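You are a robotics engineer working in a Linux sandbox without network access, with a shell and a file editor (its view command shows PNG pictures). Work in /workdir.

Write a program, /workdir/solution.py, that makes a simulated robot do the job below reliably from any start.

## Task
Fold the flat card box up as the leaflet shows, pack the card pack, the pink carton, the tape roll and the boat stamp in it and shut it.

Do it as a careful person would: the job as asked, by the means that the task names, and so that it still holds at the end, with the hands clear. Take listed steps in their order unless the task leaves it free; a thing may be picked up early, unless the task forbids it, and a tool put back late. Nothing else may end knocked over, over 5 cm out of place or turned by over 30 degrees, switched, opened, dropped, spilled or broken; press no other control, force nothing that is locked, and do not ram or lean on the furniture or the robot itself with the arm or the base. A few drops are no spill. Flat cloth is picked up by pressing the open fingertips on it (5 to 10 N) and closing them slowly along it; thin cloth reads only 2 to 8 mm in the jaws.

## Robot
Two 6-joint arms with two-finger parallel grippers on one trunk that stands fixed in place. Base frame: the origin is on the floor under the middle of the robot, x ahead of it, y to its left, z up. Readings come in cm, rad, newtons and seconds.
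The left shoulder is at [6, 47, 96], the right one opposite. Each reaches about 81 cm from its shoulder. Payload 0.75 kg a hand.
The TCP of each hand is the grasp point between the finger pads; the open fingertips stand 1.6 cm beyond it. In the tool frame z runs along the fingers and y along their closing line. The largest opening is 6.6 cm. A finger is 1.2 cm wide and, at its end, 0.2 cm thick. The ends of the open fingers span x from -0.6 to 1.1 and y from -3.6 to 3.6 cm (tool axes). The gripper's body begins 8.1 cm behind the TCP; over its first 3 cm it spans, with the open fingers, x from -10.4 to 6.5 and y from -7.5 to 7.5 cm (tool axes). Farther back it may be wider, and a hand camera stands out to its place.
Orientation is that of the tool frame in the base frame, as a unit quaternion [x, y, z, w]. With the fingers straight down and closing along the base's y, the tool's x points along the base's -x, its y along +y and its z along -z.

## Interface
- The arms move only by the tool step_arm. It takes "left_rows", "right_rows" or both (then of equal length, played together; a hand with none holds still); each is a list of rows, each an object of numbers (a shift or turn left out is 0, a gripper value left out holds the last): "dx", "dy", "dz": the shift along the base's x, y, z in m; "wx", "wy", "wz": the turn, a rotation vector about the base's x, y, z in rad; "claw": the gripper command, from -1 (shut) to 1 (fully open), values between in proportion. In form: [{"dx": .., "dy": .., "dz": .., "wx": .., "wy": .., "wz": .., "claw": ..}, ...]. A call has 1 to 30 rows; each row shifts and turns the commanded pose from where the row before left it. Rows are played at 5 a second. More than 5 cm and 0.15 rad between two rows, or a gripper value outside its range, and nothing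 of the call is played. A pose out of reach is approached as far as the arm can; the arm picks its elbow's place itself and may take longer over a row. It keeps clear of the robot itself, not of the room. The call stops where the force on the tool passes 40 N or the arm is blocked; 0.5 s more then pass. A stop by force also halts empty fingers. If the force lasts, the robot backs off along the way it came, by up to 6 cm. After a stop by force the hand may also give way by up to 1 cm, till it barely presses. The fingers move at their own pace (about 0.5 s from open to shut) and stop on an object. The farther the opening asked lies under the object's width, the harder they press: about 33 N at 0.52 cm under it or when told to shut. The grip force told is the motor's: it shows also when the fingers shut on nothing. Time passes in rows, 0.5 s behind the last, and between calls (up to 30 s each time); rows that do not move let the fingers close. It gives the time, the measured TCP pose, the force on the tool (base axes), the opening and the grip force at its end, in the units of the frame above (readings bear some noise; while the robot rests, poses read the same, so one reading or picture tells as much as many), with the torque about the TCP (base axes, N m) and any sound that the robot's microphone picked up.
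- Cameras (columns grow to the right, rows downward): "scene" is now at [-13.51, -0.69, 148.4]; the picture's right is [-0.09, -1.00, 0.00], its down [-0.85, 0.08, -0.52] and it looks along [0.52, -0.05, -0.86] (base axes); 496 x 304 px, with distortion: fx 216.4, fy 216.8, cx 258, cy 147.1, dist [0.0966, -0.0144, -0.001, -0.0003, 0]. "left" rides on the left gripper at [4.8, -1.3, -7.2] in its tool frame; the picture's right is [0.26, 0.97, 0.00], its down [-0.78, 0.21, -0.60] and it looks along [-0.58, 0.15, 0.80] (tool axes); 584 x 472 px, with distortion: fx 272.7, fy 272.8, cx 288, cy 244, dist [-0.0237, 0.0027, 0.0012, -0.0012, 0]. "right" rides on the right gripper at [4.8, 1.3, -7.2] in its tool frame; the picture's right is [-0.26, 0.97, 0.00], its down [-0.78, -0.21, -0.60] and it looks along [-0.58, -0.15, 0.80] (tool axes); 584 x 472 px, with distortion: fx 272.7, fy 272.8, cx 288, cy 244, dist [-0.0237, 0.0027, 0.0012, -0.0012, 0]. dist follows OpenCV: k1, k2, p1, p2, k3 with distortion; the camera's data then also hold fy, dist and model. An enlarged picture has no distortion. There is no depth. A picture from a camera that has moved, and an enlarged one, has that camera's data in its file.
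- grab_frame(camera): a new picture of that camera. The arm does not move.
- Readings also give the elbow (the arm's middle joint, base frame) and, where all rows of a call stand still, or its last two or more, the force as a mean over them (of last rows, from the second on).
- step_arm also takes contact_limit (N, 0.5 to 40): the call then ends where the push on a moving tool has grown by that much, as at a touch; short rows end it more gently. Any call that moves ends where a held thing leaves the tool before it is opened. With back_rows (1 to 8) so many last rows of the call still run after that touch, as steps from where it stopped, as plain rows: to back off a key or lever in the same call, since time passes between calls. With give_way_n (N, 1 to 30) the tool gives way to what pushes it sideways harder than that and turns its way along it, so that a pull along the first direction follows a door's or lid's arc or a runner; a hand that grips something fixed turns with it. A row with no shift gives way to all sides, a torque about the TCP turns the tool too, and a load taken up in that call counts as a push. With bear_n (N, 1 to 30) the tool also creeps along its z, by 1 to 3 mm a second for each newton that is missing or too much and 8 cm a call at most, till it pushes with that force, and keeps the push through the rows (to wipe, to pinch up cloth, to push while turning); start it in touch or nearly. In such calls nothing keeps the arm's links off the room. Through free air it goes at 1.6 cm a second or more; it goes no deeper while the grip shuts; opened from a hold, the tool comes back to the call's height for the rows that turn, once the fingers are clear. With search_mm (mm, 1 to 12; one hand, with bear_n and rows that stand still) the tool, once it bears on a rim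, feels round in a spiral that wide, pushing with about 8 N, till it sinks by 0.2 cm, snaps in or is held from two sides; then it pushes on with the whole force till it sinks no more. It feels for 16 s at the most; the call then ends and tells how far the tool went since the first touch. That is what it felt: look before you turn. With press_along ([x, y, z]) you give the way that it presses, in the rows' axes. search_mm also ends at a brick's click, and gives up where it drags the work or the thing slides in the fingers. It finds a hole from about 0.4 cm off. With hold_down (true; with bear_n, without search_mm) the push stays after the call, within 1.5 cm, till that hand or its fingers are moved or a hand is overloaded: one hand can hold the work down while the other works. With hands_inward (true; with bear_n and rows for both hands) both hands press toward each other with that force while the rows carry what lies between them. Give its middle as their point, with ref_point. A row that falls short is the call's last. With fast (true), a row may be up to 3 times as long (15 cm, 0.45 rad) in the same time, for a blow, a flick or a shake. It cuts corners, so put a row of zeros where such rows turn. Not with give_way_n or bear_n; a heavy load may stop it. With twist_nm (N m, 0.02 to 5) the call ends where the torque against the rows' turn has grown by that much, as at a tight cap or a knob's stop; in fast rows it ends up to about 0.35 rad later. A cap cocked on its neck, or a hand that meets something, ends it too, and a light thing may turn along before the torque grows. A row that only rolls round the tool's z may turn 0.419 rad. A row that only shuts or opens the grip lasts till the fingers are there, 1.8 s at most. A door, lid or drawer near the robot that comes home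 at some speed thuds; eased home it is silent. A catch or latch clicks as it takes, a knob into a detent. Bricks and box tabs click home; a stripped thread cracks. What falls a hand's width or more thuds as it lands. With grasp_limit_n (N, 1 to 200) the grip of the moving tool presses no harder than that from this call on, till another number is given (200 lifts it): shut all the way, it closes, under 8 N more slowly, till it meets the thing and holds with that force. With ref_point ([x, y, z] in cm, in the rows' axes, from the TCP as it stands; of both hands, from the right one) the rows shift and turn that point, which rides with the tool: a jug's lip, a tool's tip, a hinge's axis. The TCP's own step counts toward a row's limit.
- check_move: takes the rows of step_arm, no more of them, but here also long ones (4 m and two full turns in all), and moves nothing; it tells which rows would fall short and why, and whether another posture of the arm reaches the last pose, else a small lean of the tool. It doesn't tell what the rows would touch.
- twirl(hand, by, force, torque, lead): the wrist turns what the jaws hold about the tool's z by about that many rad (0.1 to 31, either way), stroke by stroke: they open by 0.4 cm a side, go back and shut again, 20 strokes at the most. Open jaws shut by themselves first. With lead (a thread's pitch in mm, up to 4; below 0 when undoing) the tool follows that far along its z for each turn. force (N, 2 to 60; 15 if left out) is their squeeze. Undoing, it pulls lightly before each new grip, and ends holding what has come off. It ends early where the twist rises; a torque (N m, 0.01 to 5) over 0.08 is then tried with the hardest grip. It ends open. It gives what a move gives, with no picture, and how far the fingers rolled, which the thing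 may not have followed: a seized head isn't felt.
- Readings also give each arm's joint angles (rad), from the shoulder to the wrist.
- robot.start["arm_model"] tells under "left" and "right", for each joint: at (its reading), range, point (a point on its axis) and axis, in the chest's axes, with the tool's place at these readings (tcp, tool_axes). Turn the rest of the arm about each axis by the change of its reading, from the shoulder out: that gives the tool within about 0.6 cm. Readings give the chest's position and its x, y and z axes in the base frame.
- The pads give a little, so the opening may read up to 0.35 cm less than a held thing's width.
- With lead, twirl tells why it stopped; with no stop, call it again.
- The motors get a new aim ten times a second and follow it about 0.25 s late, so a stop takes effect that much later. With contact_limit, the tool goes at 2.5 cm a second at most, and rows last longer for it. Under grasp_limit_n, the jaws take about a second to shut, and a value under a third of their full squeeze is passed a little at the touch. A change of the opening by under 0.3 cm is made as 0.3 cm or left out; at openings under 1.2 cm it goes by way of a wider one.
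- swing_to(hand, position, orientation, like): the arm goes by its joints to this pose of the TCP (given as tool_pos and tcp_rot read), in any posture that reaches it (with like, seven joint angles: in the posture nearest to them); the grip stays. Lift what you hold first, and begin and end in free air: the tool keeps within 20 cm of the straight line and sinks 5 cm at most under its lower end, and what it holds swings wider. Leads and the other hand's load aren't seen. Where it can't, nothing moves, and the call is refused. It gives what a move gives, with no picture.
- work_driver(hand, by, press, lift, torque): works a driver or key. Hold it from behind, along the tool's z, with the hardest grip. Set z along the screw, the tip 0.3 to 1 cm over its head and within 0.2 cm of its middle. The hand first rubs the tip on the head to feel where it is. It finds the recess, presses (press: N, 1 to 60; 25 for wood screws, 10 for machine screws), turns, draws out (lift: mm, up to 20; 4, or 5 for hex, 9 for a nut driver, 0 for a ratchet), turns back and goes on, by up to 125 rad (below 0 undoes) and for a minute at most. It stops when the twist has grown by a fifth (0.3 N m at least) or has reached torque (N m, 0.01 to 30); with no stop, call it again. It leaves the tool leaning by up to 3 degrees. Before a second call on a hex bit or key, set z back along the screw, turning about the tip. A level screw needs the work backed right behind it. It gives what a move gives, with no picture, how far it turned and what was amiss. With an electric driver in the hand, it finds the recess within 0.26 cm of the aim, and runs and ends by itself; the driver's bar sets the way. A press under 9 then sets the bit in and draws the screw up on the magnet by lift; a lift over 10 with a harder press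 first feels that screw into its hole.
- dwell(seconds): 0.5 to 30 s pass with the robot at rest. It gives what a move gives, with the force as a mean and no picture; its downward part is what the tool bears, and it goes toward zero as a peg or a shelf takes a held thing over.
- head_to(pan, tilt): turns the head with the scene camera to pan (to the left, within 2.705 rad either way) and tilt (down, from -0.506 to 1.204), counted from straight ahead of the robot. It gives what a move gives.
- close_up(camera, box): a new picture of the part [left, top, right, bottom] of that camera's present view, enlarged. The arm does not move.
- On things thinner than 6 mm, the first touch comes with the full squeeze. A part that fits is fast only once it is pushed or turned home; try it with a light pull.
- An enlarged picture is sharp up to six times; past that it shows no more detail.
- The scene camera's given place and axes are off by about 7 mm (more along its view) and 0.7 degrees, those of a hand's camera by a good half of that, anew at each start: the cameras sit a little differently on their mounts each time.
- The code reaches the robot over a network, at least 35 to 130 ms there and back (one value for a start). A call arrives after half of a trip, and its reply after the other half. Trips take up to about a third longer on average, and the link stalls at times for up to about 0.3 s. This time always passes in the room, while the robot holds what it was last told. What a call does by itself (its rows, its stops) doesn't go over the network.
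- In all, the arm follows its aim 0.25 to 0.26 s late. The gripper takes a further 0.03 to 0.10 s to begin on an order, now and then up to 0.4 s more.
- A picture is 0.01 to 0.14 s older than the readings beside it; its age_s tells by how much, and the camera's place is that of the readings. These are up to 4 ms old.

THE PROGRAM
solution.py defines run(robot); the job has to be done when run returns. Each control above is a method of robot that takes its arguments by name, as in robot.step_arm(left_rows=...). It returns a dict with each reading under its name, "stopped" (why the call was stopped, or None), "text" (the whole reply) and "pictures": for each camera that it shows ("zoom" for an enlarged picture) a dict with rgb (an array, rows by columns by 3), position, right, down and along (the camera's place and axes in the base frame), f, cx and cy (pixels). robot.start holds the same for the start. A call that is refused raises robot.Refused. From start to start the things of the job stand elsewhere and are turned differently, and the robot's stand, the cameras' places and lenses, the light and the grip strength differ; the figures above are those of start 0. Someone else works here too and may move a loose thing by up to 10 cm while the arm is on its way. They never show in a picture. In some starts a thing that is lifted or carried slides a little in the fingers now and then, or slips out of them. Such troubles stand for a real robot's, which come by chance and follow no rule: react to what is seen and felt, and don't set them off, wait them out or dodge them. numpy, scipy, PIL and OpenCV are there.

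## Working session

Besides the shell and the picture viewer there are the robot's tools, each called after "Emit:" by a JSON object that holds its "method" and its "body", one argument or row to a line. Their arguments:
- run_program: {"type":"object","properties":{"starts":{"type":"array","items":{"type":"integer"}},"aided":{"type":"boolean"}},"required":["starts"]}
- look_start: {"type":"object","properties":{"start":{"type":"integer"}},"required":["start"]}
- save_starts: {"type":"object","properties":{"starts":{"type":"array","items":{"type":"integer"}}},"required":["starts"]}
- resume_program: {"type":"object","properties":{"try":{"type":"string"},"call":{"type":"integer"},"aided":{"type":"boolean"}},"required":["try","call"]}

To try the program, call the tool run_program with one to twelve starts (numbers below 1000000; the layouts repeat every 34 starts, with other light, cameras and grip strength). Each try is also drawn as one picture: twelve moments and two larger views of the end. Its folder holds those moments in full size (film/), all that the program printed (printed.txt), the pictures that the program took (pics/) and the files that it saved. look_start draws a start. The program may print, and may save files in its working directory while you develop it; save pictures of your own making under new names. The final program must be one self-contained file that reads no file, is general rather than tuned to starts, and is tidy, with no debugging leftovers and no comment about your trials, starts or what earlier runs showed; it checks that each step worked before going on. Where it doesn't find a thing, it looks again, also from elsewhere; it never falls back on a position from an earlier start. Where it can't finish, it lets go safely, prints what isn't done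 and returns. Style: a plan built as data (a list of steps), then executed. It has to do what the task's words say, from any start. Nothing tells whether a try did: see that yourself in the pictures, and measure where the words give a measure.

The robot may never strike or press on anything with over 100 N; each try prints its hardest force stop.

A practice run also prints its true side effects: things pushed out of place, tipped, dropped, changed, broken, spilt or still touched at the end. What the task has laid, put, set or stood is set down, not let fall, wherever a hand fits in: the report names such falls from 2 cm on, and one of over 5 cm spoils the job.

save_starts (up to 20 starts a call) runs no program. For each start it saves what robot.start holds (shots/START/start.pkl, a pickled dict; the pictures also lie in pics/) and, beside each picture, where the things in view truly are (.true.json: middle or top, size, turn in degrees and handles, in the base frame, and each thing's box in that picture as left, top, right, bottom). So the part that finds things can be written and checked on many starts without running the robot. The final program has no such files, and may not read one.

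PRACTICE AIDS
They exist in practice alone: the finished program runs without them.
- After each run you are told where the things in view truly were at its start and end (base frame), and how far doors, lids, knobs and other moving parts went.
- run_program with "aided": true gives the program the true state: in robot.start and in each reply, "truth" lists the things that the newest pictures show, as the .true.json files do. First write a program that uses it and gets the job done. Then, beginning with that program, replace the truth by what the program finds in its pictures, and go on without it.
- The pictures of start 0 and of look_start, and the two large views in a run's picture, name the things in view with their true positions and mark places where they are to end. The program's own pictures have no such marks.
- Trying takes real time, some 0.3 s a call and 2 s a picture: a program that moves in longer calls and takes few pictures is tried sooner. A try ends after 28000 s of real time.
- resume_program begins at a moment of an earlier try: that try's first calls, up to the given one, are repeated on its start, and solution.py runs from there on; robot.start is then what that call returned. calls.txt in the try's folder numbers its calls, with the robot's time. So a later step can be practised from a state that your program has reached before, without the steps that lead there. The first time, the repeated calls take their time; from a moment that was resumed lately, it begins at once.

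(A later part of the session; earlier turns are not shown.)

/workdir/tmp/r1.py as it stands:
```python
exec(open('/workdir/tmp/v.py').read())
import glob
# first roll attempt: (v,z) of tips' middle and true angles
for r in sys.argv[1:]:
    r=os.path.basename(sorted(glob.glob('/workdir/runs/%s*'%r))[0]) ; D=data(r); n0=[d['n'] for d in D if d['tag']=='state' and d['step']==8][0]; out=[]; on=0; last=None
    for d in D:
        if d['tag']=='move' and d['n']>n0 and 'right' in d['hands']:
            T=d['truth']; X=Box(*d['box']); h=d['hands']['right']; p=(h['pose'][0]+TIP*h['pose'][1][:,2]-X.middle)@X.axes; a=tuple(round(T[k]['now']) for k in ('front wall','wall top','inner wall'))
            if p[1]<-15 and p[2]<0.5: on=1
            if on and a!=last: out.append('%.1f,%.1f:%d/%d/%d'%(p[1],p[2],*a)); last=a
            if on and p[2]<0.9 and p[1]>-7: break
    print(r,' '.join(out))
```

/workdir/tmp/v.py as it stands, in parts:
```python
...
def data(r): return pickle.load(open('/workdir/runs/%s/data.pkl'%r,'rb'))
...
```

```bash
cd /workdir && python3 tmp/r1.py 074_start1 074_start2 074_start4 074_start7 074_start8 074_start11 074_start12 074_start13 074_start14 074_start15; cat tmp/m2.py; cat lg.sh
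```

```text
074_start1 -18.1,0.4:0/0/0 -15.0,1.5:10/10/9 -13.0,4.4:19/34/14 -12.7,4.6:19/37/14 -12.6,4.7:16/44/14 -10.4,5.9:32/53/13 -10.4,5.8:32/53/12 -10.4,5.8:32/53/11 -9.1,5.5:49/53/10 -8.9,5.8:54/47/8 -8.8,6.0:55/45/8 -6.5,8.1:72/40/7 -6.4,7.9:70/44/7 -6.5,7.4:68/48/9 -5.8,7.0:80/49/9 -5.8,6.9:80/50/9 -5.3,6.4:91/50/10 -5.3,6.2:91/53/11 -5.3,6.1:91/54/11 -5.3,5.5:92/56/19 -5.3,5.5:92/57/19 -5.3,5.4:92/58/19 -4.9,4.8:92/52/37 -4.9,4.7:92/53/37 -4.5,4.5:92/57/37 -4.3,4.5:92/58/36 -4.3,4.5:92/33/17 -4.3,4.5:78/32/17 -4.5,5.3:71/32/17 -4.6,7.9:58/32/17 -4.7,11.7:52/31/17 -9.2,6.6:54/31/17 -7.5,6.6:67/37/20 -6.7,6.2:80/42/23 -6.8,6.2:78/43/24 -6.2,5.8:89/46/26 -6.2,5.8:89/47/26 -6.2,5.5:91/49/30 -6.3,5.4:91/50/31 -6.2,5.2:91/52/32 -5.8,4.6:91/52/42 -5.7,4.4:91/52/44 -5.6,4.4:91/53/45 -5.0,3.9:91/58/46 -5.0,3.9:91/59/46 -5.0,3.6:91/57/53 -5.0,3.4:91/57/56 -5.0,3.0:91/56/63 -5.1,2.4:91/56/72 -5.0,2.2:91/56/73 -5.3,0.9:90/56/82
074_start2 -17.8,0.3:1/1/0 -15.6,-1.6:0/0/0 -15.0,1.6:14/8/6 -13.8,4.0:21/20/13 -13.7,4.1:22/21/13 -13.6,4.2:21/23/13 -11.4,5.5:30/39/14 -11.4,5.6:31/39/13 -9.9,5.2:45/44/7 -9.7,5.4:49/40/6 -9.7,5.5:50/38/5 -7.8,7.1:69/35/4 -7.8,6.6:70/35/4 -6.9,6.3:86/37/4 -6.5,5.9:93/48/10 -6.5,5.4:94/62/11 -6.2,5.1:93/62/17 -6.2,5.1:93/64/19 -6.0,5.0:93/64/20 -5.2,4.8:92/70/20 -5.2,4.7:92/71/20 -4.9,4.6:92/71/21 -4.8,4.5:92/71/22 -4.8,4.5:92/71/23 -4.6,4.3:92/69/28 -4.6,4.2:92/69/29 -4.6,4.2:92/69/30 -4.6,4.1:91/72/30 -4.6,4.1:73/40/13 -4.9,4.7:67/40/13 -5.0,7.6:53/40/13 -5.3,11.5:52/40/13 -8.9,6.8:54/40/13 -7.7,6.5:62/47/16 -6.8,6.2:75/52/18 -6.3,5.8:84/58/21 -6.2,5.3:89/57/26 -5.9,4.5:91/66/30 -5.3,3.9:91/74/32 -5.1,3.2:91/83/33 -5.1,2.5:91/90/35 -5.3,1.4:90/96/47 -5.3,0.7:89/96/53
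074_start4 -17.8,-1.6:0/0/0 -14.8,1.5:11/10/9 -14.9,1.6:10/11/10 -14.1,3.4:13/26/15 -11.4,5.3:16/61/11 -11.1,5.5:18/62/11 -10.5,4.8:19/72/10 -9.9,5.2:20/79/10 -9.8,5.3:20/81/10 -7.6,6.9:10/53/0 -7.5,6.9:10/41/0
074_start7 -17.9,0.4:0/1/0 -15.7,-1.6:0/0/0 -14.9,1.6:14/8/6 -14.2,3.4:16/20/14 -11.6,5.3:25/43/14 -9.7,5.5:32/63/12 -9.6,5.6:34/63/11 -9.6,5.7:35/63/10 -7.8,6.9:55/56/8 -7.6,6.7:54/61/8 -7.0,6.2:64/68/9 -6.4,5.8:77/72/9 -6.3,5.4:85/72/11 -5.9,4.3:87/86/12 -5.4,4.1:85/93/12 -5.2,3.9:85/92/13 -5.1,3.9:86/90/15 -5.1,3.9:86/90/16 -5.0,3.9:86/89/17 -5.0,3.8:67/50/4 -5.3,4.4:59/50/4 -5.1,7.4:50/50/4 -5.2,11.2:48/50/4 -9.3,6.4:50/50/4 -8.0,6.3:60/58/5 -7.0,6.1:73/63/6 -6.5,5.9:81/67/7 -6.4,5.3:87/72/10 -5.8,4.3:91/82/11 -5.3,4.1:89/87/12 -5.0,3.8:91/83/17 -4.9,3.7:91/82/21 -4.9,3.6:91/82/23 -5.0,3.1:91/72/44 -5.5,0.6:88/95/48
074_start8 -17.9,0.4:0/1/0 -14.9,1.5:13/7/6 -14.0,3.5:16/21/14 -11.5,5.2:23/45/14 -9.7,5.7:31/62/12 -9.5,5.9:35/62/10 -9.4,5.9:36/62/10 -7.8,6.5:52/62/9 -6.7,6.4:68/64/9 -6.3,5.9:77/71/9 -6.2,5.3:84/74/11 -6.1,4.3:83/92/12 -5.4,4.1:84/92/12 -5.1,4.0:85/92/13 -5.0,4.0:85/90/14 -4.9,3.9:86/89/16 -4.9,4.0:86/88/17 -4.8,4.0:68/50/3 -5.1,4.4:62/50/3 -5.0,7.3:51/50/3 -4.9,11.3:48/50/3 -26.8,22.5:47/50/3 -9.4,6.2:48/50/4 -7.9,6.2:63/58/4 -7.2,6.0:72/67/6 -6.6,5.9:83/67/8 -6.5,5.3:89/74/10 -6.0,4.6:91/81/14 -5.1,4.1:91/86/17 -4.9,3.6:91/81/30 -5.1,2.7:91/91/35 -5.2,2.5:90/95/35 -5.3,2.2:89/97/38 -5.3,1.9:89/98/42 -5.5,0.6:89/98/54
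074_start11 -17.9,-1.4:1/1/0 -15.5,-1.7:0/1/0 -15.0,1.3:13/7/6 -13.2,4.1:21/24/14 -13.0,4.6:28/22/11 -13.1,4.4:25/23/12 -11.3,5.2:28/40/14 -11.0,5.4:29/43/13 -10.9,5.4:30/44/12 -9.2,5.1:56/32/4 -9.1,5.1:57/30/4 -9.1,5.7:58/28/3 -7.0,7.6:75/29/4 -7.0,7.2:76/29/4 -7.0,6.8:77/29/4 -6.0,6.5:91/32/5 -6.0,6.4:91/33/5 -6.1,6.1:91/35/6 -5.8,5.7:94/50/10 -5.7,5.6:95/51/10 -5.5,5.4:96/58/11 -5.5,5.3:96/59/12 -5.2,5.0:96/56/20 -5.2,4.9:95/57/22 -4.4,4.8:95/58/22 -4.3,4.8:95/58/23 -4.3,4.8:95/58/24 -3.9,4.7:95/58/26 -3.8,4.7:94/58/27 -3.8,4.7:92/32/10 -3.8,4.7:74/32/10 -4.0,5.3:64/32/10 -4.0,8.2:57/32/10 -4.2,12.1:55/32/10 0.5,14.4:54/32/10 -7.9,6.5:68/33/11 -7.0,6.2:83/39/13 -6.5,5.9:91/46/16 -6.5,5.9:91/47/16 -6.7,5.7:90/48/18 -6.8,5.2:92/50/32 -6.7,5.0:92/55/33 -6.2,4.4:91/53/46 -6.1,4.2:91/54/49 -6.0,4.1:91/54/52 -5.6,3.7:90/55/60 -5.6,3.6:90/55/61 -5.2,3.0:91/54/68 -5.1,2.2:89/54/79 -5.7,1.0:88/52/95 -5.7,0.9:88/52/96 -5.6,0.9:88/52/95 -5.5,0.3:88/45/99
074_start12 -17.8,0.4:0/0/0 -14.9,1.5:13/8/6 -14.0,3.5:16/22/14 -11.6,5.1:24/44/14 -9.6,5.8:48/40/8 -7.7,6.3:72/33/5 -6.9,6.2:88/32/5 -6.5,5.9:94/45/8 -6.5,5.4:95/59/10 -6.0,5.2:96/60/14 -6.0,5.2:95/62/13 -6.0,5.3:95/64/10 -6.2,6.0:94/55/6 -5.9,8.7:54/34/1 -28.7,22.5:53/34/1 -8.4,6.4:66/36/1 -7.8,6.3:73/36/2 -7.1,6.2:85/43/2 -6.7,5.9:92/46/9 -6.7,5.4:92/42/38 -5.8,4.8:92/42/51 -5.8,4.6:92/43/54 -5.7,4.3:92/41/60 -5.5,3.1:86/65/60 -5.4,3.6:85/64/54 -5.0,3.5:88/62/52 -5.0,2.5:91/67/62 -5.2,1.2:87/74/68 -5.6,0.6:88/74/77
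074_start13 -17.8,0.4:0/0/0 -14.9,1.4:13/7/6 -14.2,3.4:16/19/14 -11.5,5.2:23/46/14 -9.7,5.6:35/58/11 -9.7,5.7:36/58/10 -9.5,5.8:37/58/9 -7.8,6.7:55/54/8 -6.7,6.5:72/56/8 -6.7,6.4:72/57/8 -6.8,5.6:78/70/10 -6.4,5.2:89/70/10 -6.0,4.4:91/80/11 -5.1,4.1:87/85/15 -4.8,3.8:91/84/16 -4.7,3.7:91/83/20 -4.8,3.7:91/82/22 -5.7,1.0:88/96/56 -5.7,1.0:88/96/55 -5.6,1.2:88/96/53 -5.5,1.2:88/96/52 -5.5,1.4:88/96/50 -5.7,0.3:88/96/61
074_start14 -17.8,0.3:1/1/0 -15.5,-1.8:0/0/0 -14.9,1.5:14/7/6 -14.0,3.6:19/17/14 -11.6,5.3:26/41/14 -9.6,5.8:37/54/12 -7.7,6.4:64/45/7 -6.6,6.4:83/42/6 -6.7,6.4:82/42/6 -6.6,5.8:92/44/10 -6.6,5.3:95/60/10 -6.1,5.2:95/60/14 -5.9,5.0:95/61/15 -5.8,5.1:94/63/12 -5.8,5.2:95/65/10 -6.0,5.9:94/56/6 -6.0,8.5:54/35/1 -28.6,21.9:53/35/1 -5.8,3.4:55/35/1 -4.8,3.8:69/35/1 -4.2,4.0:82/35/1 -4.2,4.1:83/35/1 -3.9,4.6:88/35/1 -4.6,4.7:90/30/0 -4.9,4.5:85/36/1 -5.2,4.3:79/41/4 -5.3,4.3:79/42/4 -5.1,3.7:82/54/8 -5.1,3.6:82/55/8 -5.5,1.2:74/35/0 -5.5,1.2:74/35/1 -5.4,1.2:75/35/1 -5.5,1.2:76/33/0 -5.5,1.3:76/32/0 -5.4,1.6:77/32/0 -5.8,1.0:72/36/1 -5.7,1.0:73/37/1 -5.6,1.0:74/36/1 -6.1,1.1:74/31/-1 -6.2,1.4:89/10/-10 -5.5,1.1:74/35/3 -5.2,1.2:78/32/1 -5.2,1.1:76/34/1 -5.2,1.2:76/35/2 -5.3,1.8:56/31/1 -5.6,8.7:54/31/1 -29.0,21.6:53/31/1 -8.1,6.4:68/33/2 -7.8,6.4:73/33/2 -7.1,6.2:84/40/2 -6.6,5.9:92/46/8 -6.6,5.4:93/51/23 -5.9,4.9:92/45/44 -5.8,4.7:92/45/46 -5.8,4.7:92/46/47 -5.8,2.9:87/82/48 -5.5,3.4:86/79/41 -5.4,3.4:86/79/40 -4.9,3.4:88/76/39 -5.1,3.4:86/77/40 -5.2,2.4:89/87/44 -5.3,1.4:88/96/47 -5.6,0.6:88/97/59
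074_start15 -17.7,-1.6:1/0/0 -15.5,-1.5:0/0/0 -15.1,1.2:11/6/6 -13.9,3.8:15/24/14 -11.5,5.4:24/45/14 -9.6,5.7:31/64/12 -7.8,6.2:49/67/10 -6.7,6.3:69/64/8 -6.7,6.3:69/63/8 -6.8,5.7:71/78/9 -6.4,5.3:84/76/10 -5.9,4.3:87/88/11 -5.4,4.2:84/91/11 -4.9,4.1:85/91/11 -4.9,4.1:85/90/12 -4.8,4.1:86/89/13 -4.8,4.1:86/89/14 -4.8,4.2:91/86/7 -5.0,4.8:89/82/7 -5.1,7.5:51/50/0 -5.1,11.3:50/50/0 -28.0,21.1:50/49/0 -7.9,6.3:61/57/1 -7.2,6.1:72/64/2 -6.6,6.0:82/67/4 -6.7,5.8:80/71/5 -6.7,5.3:83/79/7 -6.7,5.1:84/80/8 -6.0,4.2:89/89/9 -5.7,4.0:84/95/11 -5.4,4.0:84/94/11 -5.4,3.9:84/94/12 -5.2,3.8:85/93/14 -5.2,3.7:85/90/18 -5.1,3.6:86/88/23 -5.0,2.4:90/71/59 -5.4,0.9:87/88/55
exec(open('/workdir/tmp/v.py').read())
# compact: only rows where the named angles change by >=thr
r=sys.argv[1]; a,b=int(sys.argv[2]),int(sys.argv[3]); thr=float(sys.argv[4]) if len(sys.argv)>4 else 3
names=(sys.argv[5] if len(sys.argv)>5 else "front wall,wall top,inner wall,right front ear,left front ear,right side,left side").split(',')
last=None; ls=None
for d in data(r):
    if d['tag']=='move' and a<=d['n']<=b:
        T=d['truth']; X=Box(*d['box']); G=lambda p:(p-X.middle)@X.axes; V=lambda p:p@X.axes
        A=np.array([T[n]['now'] for n in names]); B=T['flat card box']; B0=globals().get('B0') or B; sh=V(np.array(B['centre'])-B0['centre'])
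        if last is None or np.abs(A-last).max()>=thr or d['stop'] or ls!=list(d['hands']):
            last=A; ls=list(d['hands'])
            s=' '.join('%s %s w%.1f F%s'%(k[0],','.join('%.1f'%x for x in G(h['pose'][0]+TIP*h['pose'][1][:,2])-sh),h['w'],','.join('%d'%x for x in V(h['force']))) for k,h in d['hands'].items())
            print(d['n'],s,'| %.1f %d %d |'%(sh[1],wrapped(B['yaw']-B0['yaw']),B['tilt']),' '.join('%.0f'%x for x in A),(d['stop'] or '')[32:50])
d=/workdir/runs/$1; [ -d $d ] || d=$(ls -d /workdir/runs/${1}* | head -1); cat $d/log.txt | grep -v "stops so far\|confirm\|board 0\|cost 0.00$" | cut -c1-${2:-150}
```

```bash
cd /workdir && for s in 9 14 2; do ./lg.sh 075_start$s 170 | grep -v "^   cost" | awk '/fold in the right front/,0' | head -42; echo; done
```

```text
STEP fold in the right front ear 226
  look 262 0.73 [34.4  8.1] -54 err [ 0.3 -0.2] -0 rs:80 rfe:68 ls:82
STEP fold in the left back ear 262
  look 303 0.74 [34.4  8. ] -54 err [ 0.3 -0.2] -0 rs:80 ls:82 lbe:92
STEP fold in the left front ear 303
  bring [35.78 14.57] 53 cost 0.50
   carry left 0.68 3 10
  look 321 0.77 [35.  9.] -33 err [ 0.4 -0.1] 0 rs:81 ls:82
  bring [35.78 14.57] 53 cost 0.50
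   carry left 0.43 9 9
  look 341 0.76 [35.7 14.2] 48 err [ 0.3 -0.2] -0 rs:82 ls:81
  look 385 0.76 [35.6 14.5] 49 err [ 0.4 -0.1] -0 rs:82 ls:73 lfe:85
STEP fold in the right back ear 385
  bring [35.19 11.32] 41 cost 0.13
   carry left 0.00 2 2
  look 398 0.76 [35.5 11.9] 42 err [ 0.3 -0.2] 0 rs:82 ls:73
  look 437 0.75 [35.3 11.3] 42 err [ 0.3 -0.1] -0 rs:83 rbe:93 ls:73
STEP roll the front wall and lock its tabs 437
  bring [34.37  1.13] -22 cost 0.27
   carry left 0.33 5 7
  look 451 0.73 [33.8  4.8] -1 err [ 0.3 -0.1] -0 rs:82 ls:73
  look 455 0.73 [33.8  4.8] -1 err [ 0.3 -0.1] -0 rs:82 ls:74
  bring [34.37  1.13] -22 cost 0.27
   carry right 0.49 3 3
  look 472 0.71 [34.4  2.6] -19 err [ 0.3 -0.2] 0 rs:82 ls:73
  bring [34.37  1.13] -22 cost 0.27
   carry right 0.20 2 2
  look 486 0.71 [34.   2.2] -20 err [ 0.3 -0.1] -0 rs:82 ls:73
  look 547 0.70 [34.2  2.3] -19 err [ 0.3 -0.1] -0 fw:0 iw:5 rs:78 rfe:68(52) ls:73
STEP roll the front wall and lock its tabs 547
  look 599 0.70 [34.4  1.9] -19 err [ 0.3 -0.1] -0 fw:0 wt:42(52) iw:11(2) rs:76 rfe:68(52) ls:73
STEP roll the front wall and lock its tabs 599
  look 648 0.70 [34.5  1.4] -20 err [ 0.3 -0.1] -0 fw:0 wt:42(54) iw:14(3) rs:76 rfe:68(50) ls:73
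STEP roll the front wall and lock its tabs 648
  look 718 0.69 [34.3  1.6] -19 err [ 0.3 -0.1] 0 fw:0 wt:42(54) iw:15(2) rs:74 rfe:68(50) ls:72
end 1772 cpu 116 {'step_arm': (561, 1495), 'head_to': (1, 1), 'grab_frame': (116, 117), 'close_up': (45, 28)}

STEP fold in the right front ear 218
  look 253 0.73 [34.9  7.1] -54 err [0.2 0.1] -0 rs:77 rfe:69 ls:81
STEP fold in the left back ear 253
  look 291 0.74 [34.8  7. ] -54 err [0.1 0.1] -0 rs:77 ls:81 lbe:91
STEP fold in the left front ear 291
  bring [37.03 11.58] 42 cost 0.62
   carry left 0.68 3 9
  look 306 0.72 [35.6  8.1] -32 err [0.2 0.1] 1 rs:78 ls:80
  bring [37.03 11.58] 42 cost 0.62
   carry left 1.03 2 8
  look 320 0.76 [35.9  8.1] -25 err [0.1 0.2] 0 rs:78 ls:80
  bring [37.03 11.58] 42 cost 0.62
   carry left 0.67 7 7
  look 337 0.76 [37.4 10.5] 40 err [0.1 0.2] 1 rs:78 ls:80
  bring [38.43 12.  ] 42 cost 0.49
   carry left 0.00 2 2
  look 351 0.76 [37.9 11.2] 40 err [0.2 0.1] 0 rs:79 ls:80
  look 399 0.76 [37.8 11.3] 41 err [0.1 0.1] 1 rs:79 ls:71 lfe:81
STEP fold in the right back ear 399
  look 432 0.77 [37.7 11.3] 41 err [0.1 0.1] -0 rs:81 rbe:93 ls:70
STEP roll the front wall and lock its tabs 432
  bring [34.28  1.36] -22 cost 0.29
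   carry left 0.40 5 7
  look 447 0.75 [35.6  4.9] 2 err [0.1 0.1] 1 rs:81 ls:71
  look 451 0.75 [35.6  4.9] 2 err [0.1 0.1] 1 rs:81 ls:71
  bring [34.28  1.36] -22 cost 0.29
   carry left 0.69 2 3
  look 467 0.74 [35.6  3.2] -7 err [0.2 0.1] 0 rs:81 ls:72
  bring [34.28  1.36] -22 cost 0.29
   carry right 0.44 3 3
  look 481 0.73 [34.8  1.7] -20 err [0.2 0.1] -0 rs:80 ls:71
   STOP 530 stopped in row 1 (right hand): the force on the tool passed its limit at 44 N (the reading
  TROUBLE the right hand was stopped
  look 547 0.75 [34.4  1.9] -17 err [0.1 0.2] 1 fw:0 wt:42(53) iw:13(1) rs:80 ls:71
STEP roll the front wall and lock its tabs 547
  look 613 0.76 [34.9  1.6] -17 err [0.2 0.1] 1 fw:1 wt:42(55) iw:15(1) rs:75 ls:71
STEP roll the front wall and lock its tabs 613
  look 662 0.75 [35.   1.6] -17 err [0.2 0.2] -0 fw:1 wt:42(56) iw:17(1) rs:73 ls:71
STEP roll the front wall and lock its tabs 662
  look 715 0.74 [34.9  1.5] -17 err [0.2 0.2] 1 fw:1 wt:42(56) iw:17(1) rs:68 ls:71
end 1653 cpu 105 {'step_arm': (546, 1375), 'head_to': (1, 1), 'grab_frame': (121, 124), 'close_up': (47, 30)}

STEP fold in the right front ear 229
  look 264 0.76 [34.6  6.6] -54 err [0.4 0.2] -0 rs:81 rfe:68 ls:79
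STEP fold in the left back ear 264
  look 297 0.76 [34.7  6.4] -55 err [0.4 0.2] 0 rs:81 ls:80 lbe:92
STEP fold in the left front ear 297
  bring [39.58 13.05] 53 cost 0.45
   carry left 0.62 5 10
  look 314 0.76 [36.9  9.4] -8 err [0.3 0.3] -0 rs:82 ls:80
  look 318 0.75 [36.9  9.4] -8 err [0.3 0.3] -0 rs:82 ls:80
  bring [39.58 13.05] 53 cost 0.45
   carry left 0.11 7 7
  look 334 0.78 [38.8 13.2] 50 err [0.4 0.2] -0 rs:83 ls:80
  look 378 0.77 [38.6 13.4] 50 err [0.4 0.3] -0 rs:83 ls:75 lfe:70
STEP fold in the right back ear 378
  bring [37.34 10.47] 41 cost 0.15
   carry left 0.00 2 2
  look 394 0.77 [37.4 10.9] 42 err [0.3 0.3] -0 rs:84 ls:75
  look 429 0.77 [37.3 10.8] 42 err [0.3 0.3] 0 rs:85 rbe:93 ls:74
STEP roll the front wall and lock its tabs 429
  bring [34.51  1.27] -22 cost 0.27
   carry left 0.34 5 7
  look 442 0.75 [35.7  4.3] 2 err [0.3 0.3] -0 rs:85 ls:76
  look 446 0.75 [35.7  4.3] 2 err [0.3 0.3] -0 rs:85 ls:76
  bring [34.51  1.27] -22 cost 0.27
   carry left 0.59 2 3
  look 462 0.75 [35.3  3. ] -8 err [0.3 0.3] -1 rs:85 ls:76
  bring [34.51  1.27] -22 cost 0.27
   carry right 0.32 3 3
  look 476 0.75 [34.5  1.5] -20 err [0.4 0.3] -0 rs:85 ls:75
   STOP 522 stopped in row 1 (right hand): the force on the tool passed its limit at 42 N (the reading
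  TROUBLE the right hand was stopped
  look 539 0.74 [33.6  1.9] -18 err [0.3 0.3] -0 fw:0 iw:11 rs:85 rfe:68(57) ls:75
STEP roll the front wall and lock its tabs 539
  look 618 0.76 [33.5  2. ] -17 err [0.3 0.3] -0 fw:-1 wt:42(51) iw:18(9) rs:80 ls:75
STEP roll the front wall and lock its tabs 618
  look 675 0.71 [33.4  1.2] -19 err [0.3 0.3] 0 fw:-1 iw:13(9) rs:75 rfe:68(46) ls:74
STEP roll the front wall and lock its tabs 675
  look 733 0.72 [33.2  1. ] -20 err [0.4 0.3] -0 fw:-1 iw:15(9) rs:67 rfe:68(44) ls:74
end 1757 cpu 107 {'step_arm': (567, 1473), 'head_to': (1, 1), 'grab_frame': (119, 123), 'close_up': (46, 30)}
```

```bash
cd /workdir && cat > tmp/s1.py <<'E'
exec(open('/workdir/tmp/v.py').read())
for r in sys.argv[1:]:
    D=data(r); out=[]
    for step in (4,5,6,7,8):
        n=[d['n'] for d in D if d['tag']=='state' and d['step']==step][0]
        T=[d for d in D if d['tag']=='look' and d['n']<=n][-1]['truth']
        out.append('%d/%d'%tuple(round(T[k]['now']) for k in ('right side','left side')))
    print(r,' '.join(out),'ears',[round(T[k+' ear']['now']) for k in ('right front','left front','right back','left back')])
E
python3 tmp/s1.py 074_start{1,2,4,7,8,11,12,13,14,15} 075_start{0,2,3,5,6,9,11,14,16,17}; python3 tmp/m2.py 075_start9 345 385 4 "left front ear,left side,right side"; python3 tmp/m2.py 075_start14 486 532 4 | tail -14
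```

```text
074_start1 81/80 82/80 82/78 82/78 82/78 ears [91, 94, 91, 92]
074_start2 81/80 82/80 81/80 82/77 82/76 ears [91, 93, 91, 91]
074_start4 82/79 82/80 82/80 82/80 82/80 ears [91, 90, 91, 91]
074_start7 81/79 82/79 82/77 82/80 82/80 ears [91, 91, 94, 94]
074_start8 81/81 81/81 81/79 81/78 82/78 ears [90, 92, 94, 93]
074_start11 81/79 82/79 82/75 82/79 82/79 ears [91, 91, 93, 94]
074_start12 80/80 81/80 81/80 81/79 81/79 ears [92, 92, 91, 91]
074_start13 83/79 82/79 82/79 83/79 83/79 ears [91, 91, 91, 91]
074_start14 80/80 80/80 80/78 80/77 80/77 ears [92, 94, 91, 92]
074_start15 81/80 82/80 82/80 82/78 82/78 ears [91, 92, 91, 90]
075_start0 83/80 80/80 80/79 79/76 84/76 ears [68, 72, 91, 91]
075_start2 82/80 80/79 80/80 81/74 83/74 ears [69, 71, 91, 91]
075_start3 81/80 79/80 79/78 80/74 81/74 ears [69, 80, 94, 91]
075_start5 82/81 80/81 80/81 81/71 82/71 ears [68, 81, 94, 91]
075_start6 80/79 80/79 80/79 80/75 81/75 ears [69, 85, 90, 91]
075_start9 80/81 79/81 78/81 80/73 80/73 ears [68, 85, 91, 92]
075_start11 81/80 79/80 79/80 81/74 78/74 ears [70, 70, 93, 91]
075_start14 78/80 76/80 76/80 77/71 79/71 ears [68, 82, 91, 91]
075_start16 80/81 80/81 80/82 82/76 82/76 ears [69, 72, 91, 91]
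075_start17 81/79 80/79 80/75 81/75 81/75 ears [67, 70, 92, 92]
345 r -12.7,-6.8,6.5 w0.0 F1,0,2 | 0.0 0 0 | -27 81 80 
346 l 5.5,10.6,4.9 w0.0 F0,5,3 | 0.0 0 0 | -27 81 80 
353 r -12.2,-8.8,2.7 w0.0 F-7,-3,2 | 0.1 0 2 | -27 81 80 
356 r -10.5,-10.0,0.8 w0.0 F-9,-1,2 | 0.1 0 2 | -20 81 80 
357 r -9.5,-10.5,0.8 w0.0 F8,2,-6 | 0.1 1 1 | -8 81 80 
358 r -8.5,-10.5,0.9 w0.0 F-8,-1,2 | 0.1 1 2 | 6 82 80 
359 r -7.5,-10.2,1.0 w0.0 F-9,0,3 | 0.1 1 2 | 25 82 80 
360 r -6.6,-9.8,1.0 w0.0 F-10,-1,3 | 0.1 1 2 | 41 82 80 
361 r -5.6,-9.2,1.2 w0.0 F-9,0,2 | 0.1 1 2 | 59 82 80 
362 r -6.0,-8.2,1.2 w1.9 F-11,-2,1 | 0.1 1 2 | 78 82 80 
363 r -6.9,-7.4,1.4 w3.7 F-13,-2,1 | 0.1 1 2 | 91 81 80 
364 r -8.0,-6.4,1.2 w5.7 F-11,-3,2 | 0.1 1 1 | 111 81 80 
367 r -8.5,-6.2,0.6 w6.0 F-17,-4,1 | 0.1 1 1 | 116 80 80 
368 r -8.5,-5.8,0.5 w6.0 F-7,-2,2 | 0.1 1 1 | 120 80 80 
370 r -9.0,-4.8,0.1 w6.0 F21,4,-4 | 0.1 1 0 | 139 80 80 
373 r -9.4,-4.2,0.1 w6.0 F18,3,-4 | 0.1 1 0 | 148 78 80 
376 r -8.7,-8.1,1.1 w6.0 F19,3,-3 | 0.1 0 2 | 90 73 80 
377 r -8.8,-8.1,6.0 w2.0 F0,1,-4 | 0.1 0 2 | 86 73 80 
379 l 5.0,10.8,6.9 w0.0 F0,0,-5 | 0.3 1 0 | 86 73 80 
380 r -39.7,-25.1,23.3 w6.6 F3,-1,2 | 0.3 1 0 | 86 73 80 
382 l 12.0,18.8,20.8 w6.6 F3,-4,0 | 0.3 1 0 | 86 73 80 
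498 r 3.7,-14.1,3.7 w0.0 F0,-5,-5 | 0.3 1 0 | 15 23 15 68 81 79 71 
501 r 3.6,-12.9,3.9 w0.0 F1,-10,4 | 0.3 1 0 | 4 55 14 68 81 79 71 
503 r 3.1,-12.7,4.0 w0.0 F4,-4,-1 | 0.3 1 0 | 2 62 11 68 81 79 71 
504 r 2.8,-12.2,4.8 w0.0 F0,-10,2 | 0.3 1 0 | 8 63 10 68 81 79 71 
505 r 2.8,-12.2,4.4 w0.0 F0,-10,6 | 0.3 1 0 | 3 69 10 68 81 79 71 
507 r 2.8,-11.8,3.8 w0.0 F-2,-10,5 | 0.3 1 0 | -0 79 10 68 81 79 71 
508 r 2.9,-10.9,3.2 w0.0 F-3,-10,3 | 0.3 1 0 | 1 91 9 68 81 79 71 
509 r 3.2,-10.3,4.0 w0.0 F-5,-10,2 | 0.3 1 0 | 11 88 8 68 81 79 71 
512 r 4.4,-9.4,5.2 w0.0 F-5,-11,0 | 0.3 1 0 | 13 92 7 68 81 79 71 
515 r 3.0,-8.4,5.7 w1.3 F-4,-9,1 | 0.3 1 0 | 3 55 1 68 81 79 71 
523 r 3.1,-5.0,3.1 w4.2 F-5,-9,4 | 0.2 1 0 | 3 53 1 76 81 88 71 
526 r 2.9,-5.4,2.7 w4.0 F-2,4,12 | 0.2 2 0 | -0 53 1 73 81 92 71 
530 r 2.9,-5.2,2.7 w3.9 F0,0,-1 | 0.4 2 0 | 0 53 1 75 81 88 71 he force on the to
531 r 2.9,-5.2,2.6 w6.6 F2,7,0 | 0.4 2 0 | 0 53 1 69 81 79 71 
```

```bash
cd /workdir && python3 tmp/m2.py 074_start12 440 520 3 | tail -32 | cut -c1-130; python3 tmp/m2.py 074_start13 440 540 3 | tail -42 | cut -c1-130
```

```text
440 l 8.4,2.3,9.7 w3.0 F-2,8,1 | 0.0 0 0 | -0 -0 0 92 92 81 79 
477 r 9.9,7.4,10.4 w3.0 F-5,-8,1 | -8.4 -48 0 | 0 -0 0 92 92 81 79 
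487 l -9.7,41.1,20.9 w6.6 F5,1,0 | -10.6 -59 0 | 0 -0 0 92 92 81 79 
488 r 0.8,-26.6,21.3 w6.6 F5,3,0 | -10.6 -59 0 | 0 -0 0 92 92 81 79 
494 l -20.7,31.6,20.5 w0.0 F-4,2,0 | -10.7 -59 0 | 0 -0 0 92 92 81 79 
502 r -0.7,-7.1,0.5 w0.0 F-2,-2,4 | -10.7 -59 0 | 0 -0 0 92 92 81 79 
508 r -0.4,-4.4,1.6 w0.0 F3,1,-8 | -10.6 -58 0 | 13 8 6 92 92 81 79 
509 r -0.5,-3.5,3.6 w0.0 F0,-4,-5 | -10.6 -58 0 | 16 22 14 92 92 81 79 
510 r -0.5,-1.0,5.2 w0.0 F2,-2,-3 | -10.6 -58 0 | 24 44 14 92 92 81 79 
511 r -0.6,1.0,5.9 w0.0 F-3,-10,3 | -10.6 -58 0 | 48 40 8 92 92 81 79 
512 r -0.4,2.8,6.4 w0.2 F-3,-9,2 | -10.6 -58 0 | 72 33 5 92 92 81 79 
513 r -0.3,3.6,6.3 w2.2 F-3,-8,3 | -10.6 -58 0 | 88 32 5 92 92 81 79 
514 r -0.3,4.0,6.0 w4.0 F-3,-10,5 | -10.6 -58 0 | 94 45 8 115 108 80 78 
515 r -0.3,4.0,5.5 w5.6 F-4,-11,7 | -10.5 -58 0 | 95 59 10 130 120 80 78 
516 r -0.2,4.4,5.3 w5.0 F-4,-20,20 | -10.5 -58 0 | 96 60 14 130 122 79 79 
517 r -0.1,4.3,5.3 w5.2 F1,0,5 | -10.3 -57 0 | 95 62 13 125 122 79 79 he force on the to
520 r -0.1,3.5,6.1 w6.5 F0,3,-3 | -9.7 -57 0 | 94 55 6 113 112 79 79 
448 r 9.3,-2.2,9.9 w3.0 F-9,-10,0 | 0.0 0 0 | 0 -0 0 91 91 83 79 
464 l -24.3,25.5,21.0 w0.0 F-3,0,-1 | -3.0 -21 0 | 0 -0 0 91 91 83 79 
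472 r -2.2,-14.7,0.4 w0.0 F-2,-4,4 | -3.1 -21 0 | 0 -0 0 91 91 83 79 
475 r -2.1,-12.1,1.4 w0.0 F3,1,-9 | -2.8 -20 0 | 13 7 6 91 91 83 79 
476 r -2.1,-11.3,3.4 w0.0 F0,-5,-6 | -2.8 -20 0 | 16 19 14 91 91 83 79 
477 r -2.1,-8.7,5.2 w0.0 F0,-4,-3 | -2.8 -20 0 | 23 46 14 91 91 83 79 
478 r -2.4,-6.8,5.6 w0.0 F-3,-10,3 | -2.8 -20 0 | 35 58 11 91 91 83 79 
481 r -1.7,-5.0,6.7 w0.2 F-4,-9,2 | -2.8 -20 0 | 55 54 8 91 91 83 79 
482 r -1.7,-3.8,6.5 w2.2 F-3,-9,4 | -2.8 -20 0 | 72 56 8 91 91 83 79 
485 r -1.8,-3.9,5.6 w4.1 F-1,-9,6 | -2.8 -20 0 | 78 70 10 91 93 83 79 
486 r -1.8,-3.6,5.2 w5.6 F-2,-8,6 | -2.8 -20 0 | 89 70 10 97 108 84 82 
487 r -1.8,-3.1,4.4 w5.2 F-1,-7,7 | -2.8 -20 0 | 91 80 11 99 112 88 88 
488 r -1.8,-2.3,4.1 w4.0 F-1,-7,9 | -2.8 -20 0 | 87 85 15 95 105 88 90 
489 r -1.8,-1.9,3.8 w3.9 F0,-2,14 | -2.8 -19 0 | 91 84 16 99 110 89 91 
490 r -1.8,-1.9,3.7 w3.9 F2,2,18 | -2.8 -19 0 | 91 83 20 99 110 89 92 
492 r -2.1,-3.0,1.0 w3.7 F2,5,5 | -2.8 -19 0 | 88 96 56 90 90 90 90 
495 r -2.2,-2.7,1.2 w3.5 F5,14,-1 | -2.8 -19 0 | 88 96 52 90 90 90 90 
497 r -2.2,-2.9,0.3 w3.1 F-3,-5,5 | -2.8 -19 0 | 88 96 61 90 90 90 90 
500 r -2.1,-2.8,0.3 w2.1 F3,14,-8 | -2.9 -20 0 | 88 85 78 90 90 90 90 
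501 r -2.1,-3.4,0.4 w0.8 F3,16,-7 | -3.0 -20 0 | 90 70 110 90 90 89 88 
503 l -6.4,3.7,5.0 w0.0 F0,0,-5 | -3.4 -21 0 | 90 71 109 90 90 89 88 
509 l -8.9,-3.1,4.4 w1.1 F2,-1,15 | -3.6 -21 2 | 90 76 105 90 90 89 88 
510 r -2.1,-3.5,0.1 w1.3 F3,12,1 | -3.7 -22 0 | 89 84 96 90 90 89 89 
511 l -8.5,-2.5,10.8 w1.2 F0,0,-4 | -3.7 -22 0 | 89 84 96 90 90 89 89 
512 r -1.8,-4.0,0.4 w2.5 F4,9,-5 | -3.7 -20 0 | 89 83 96 90 90 89 89 
520 l -8.6,-2.7,11.2 w4.2 F0,0,-3 | -3.8 -21 0 | 89 83 96 90 90 89 89 
527 r 2.9,-24.3,22.6 w6.6 F5,3,1 | -3.8 -21 0 | 89 83 96 90 90 89 89 
532 l -24.3,15.4,22.0 w3.0 F-4,3,0 | -3.8 -21 0 | 89 83 96 90 90 89 89 
```

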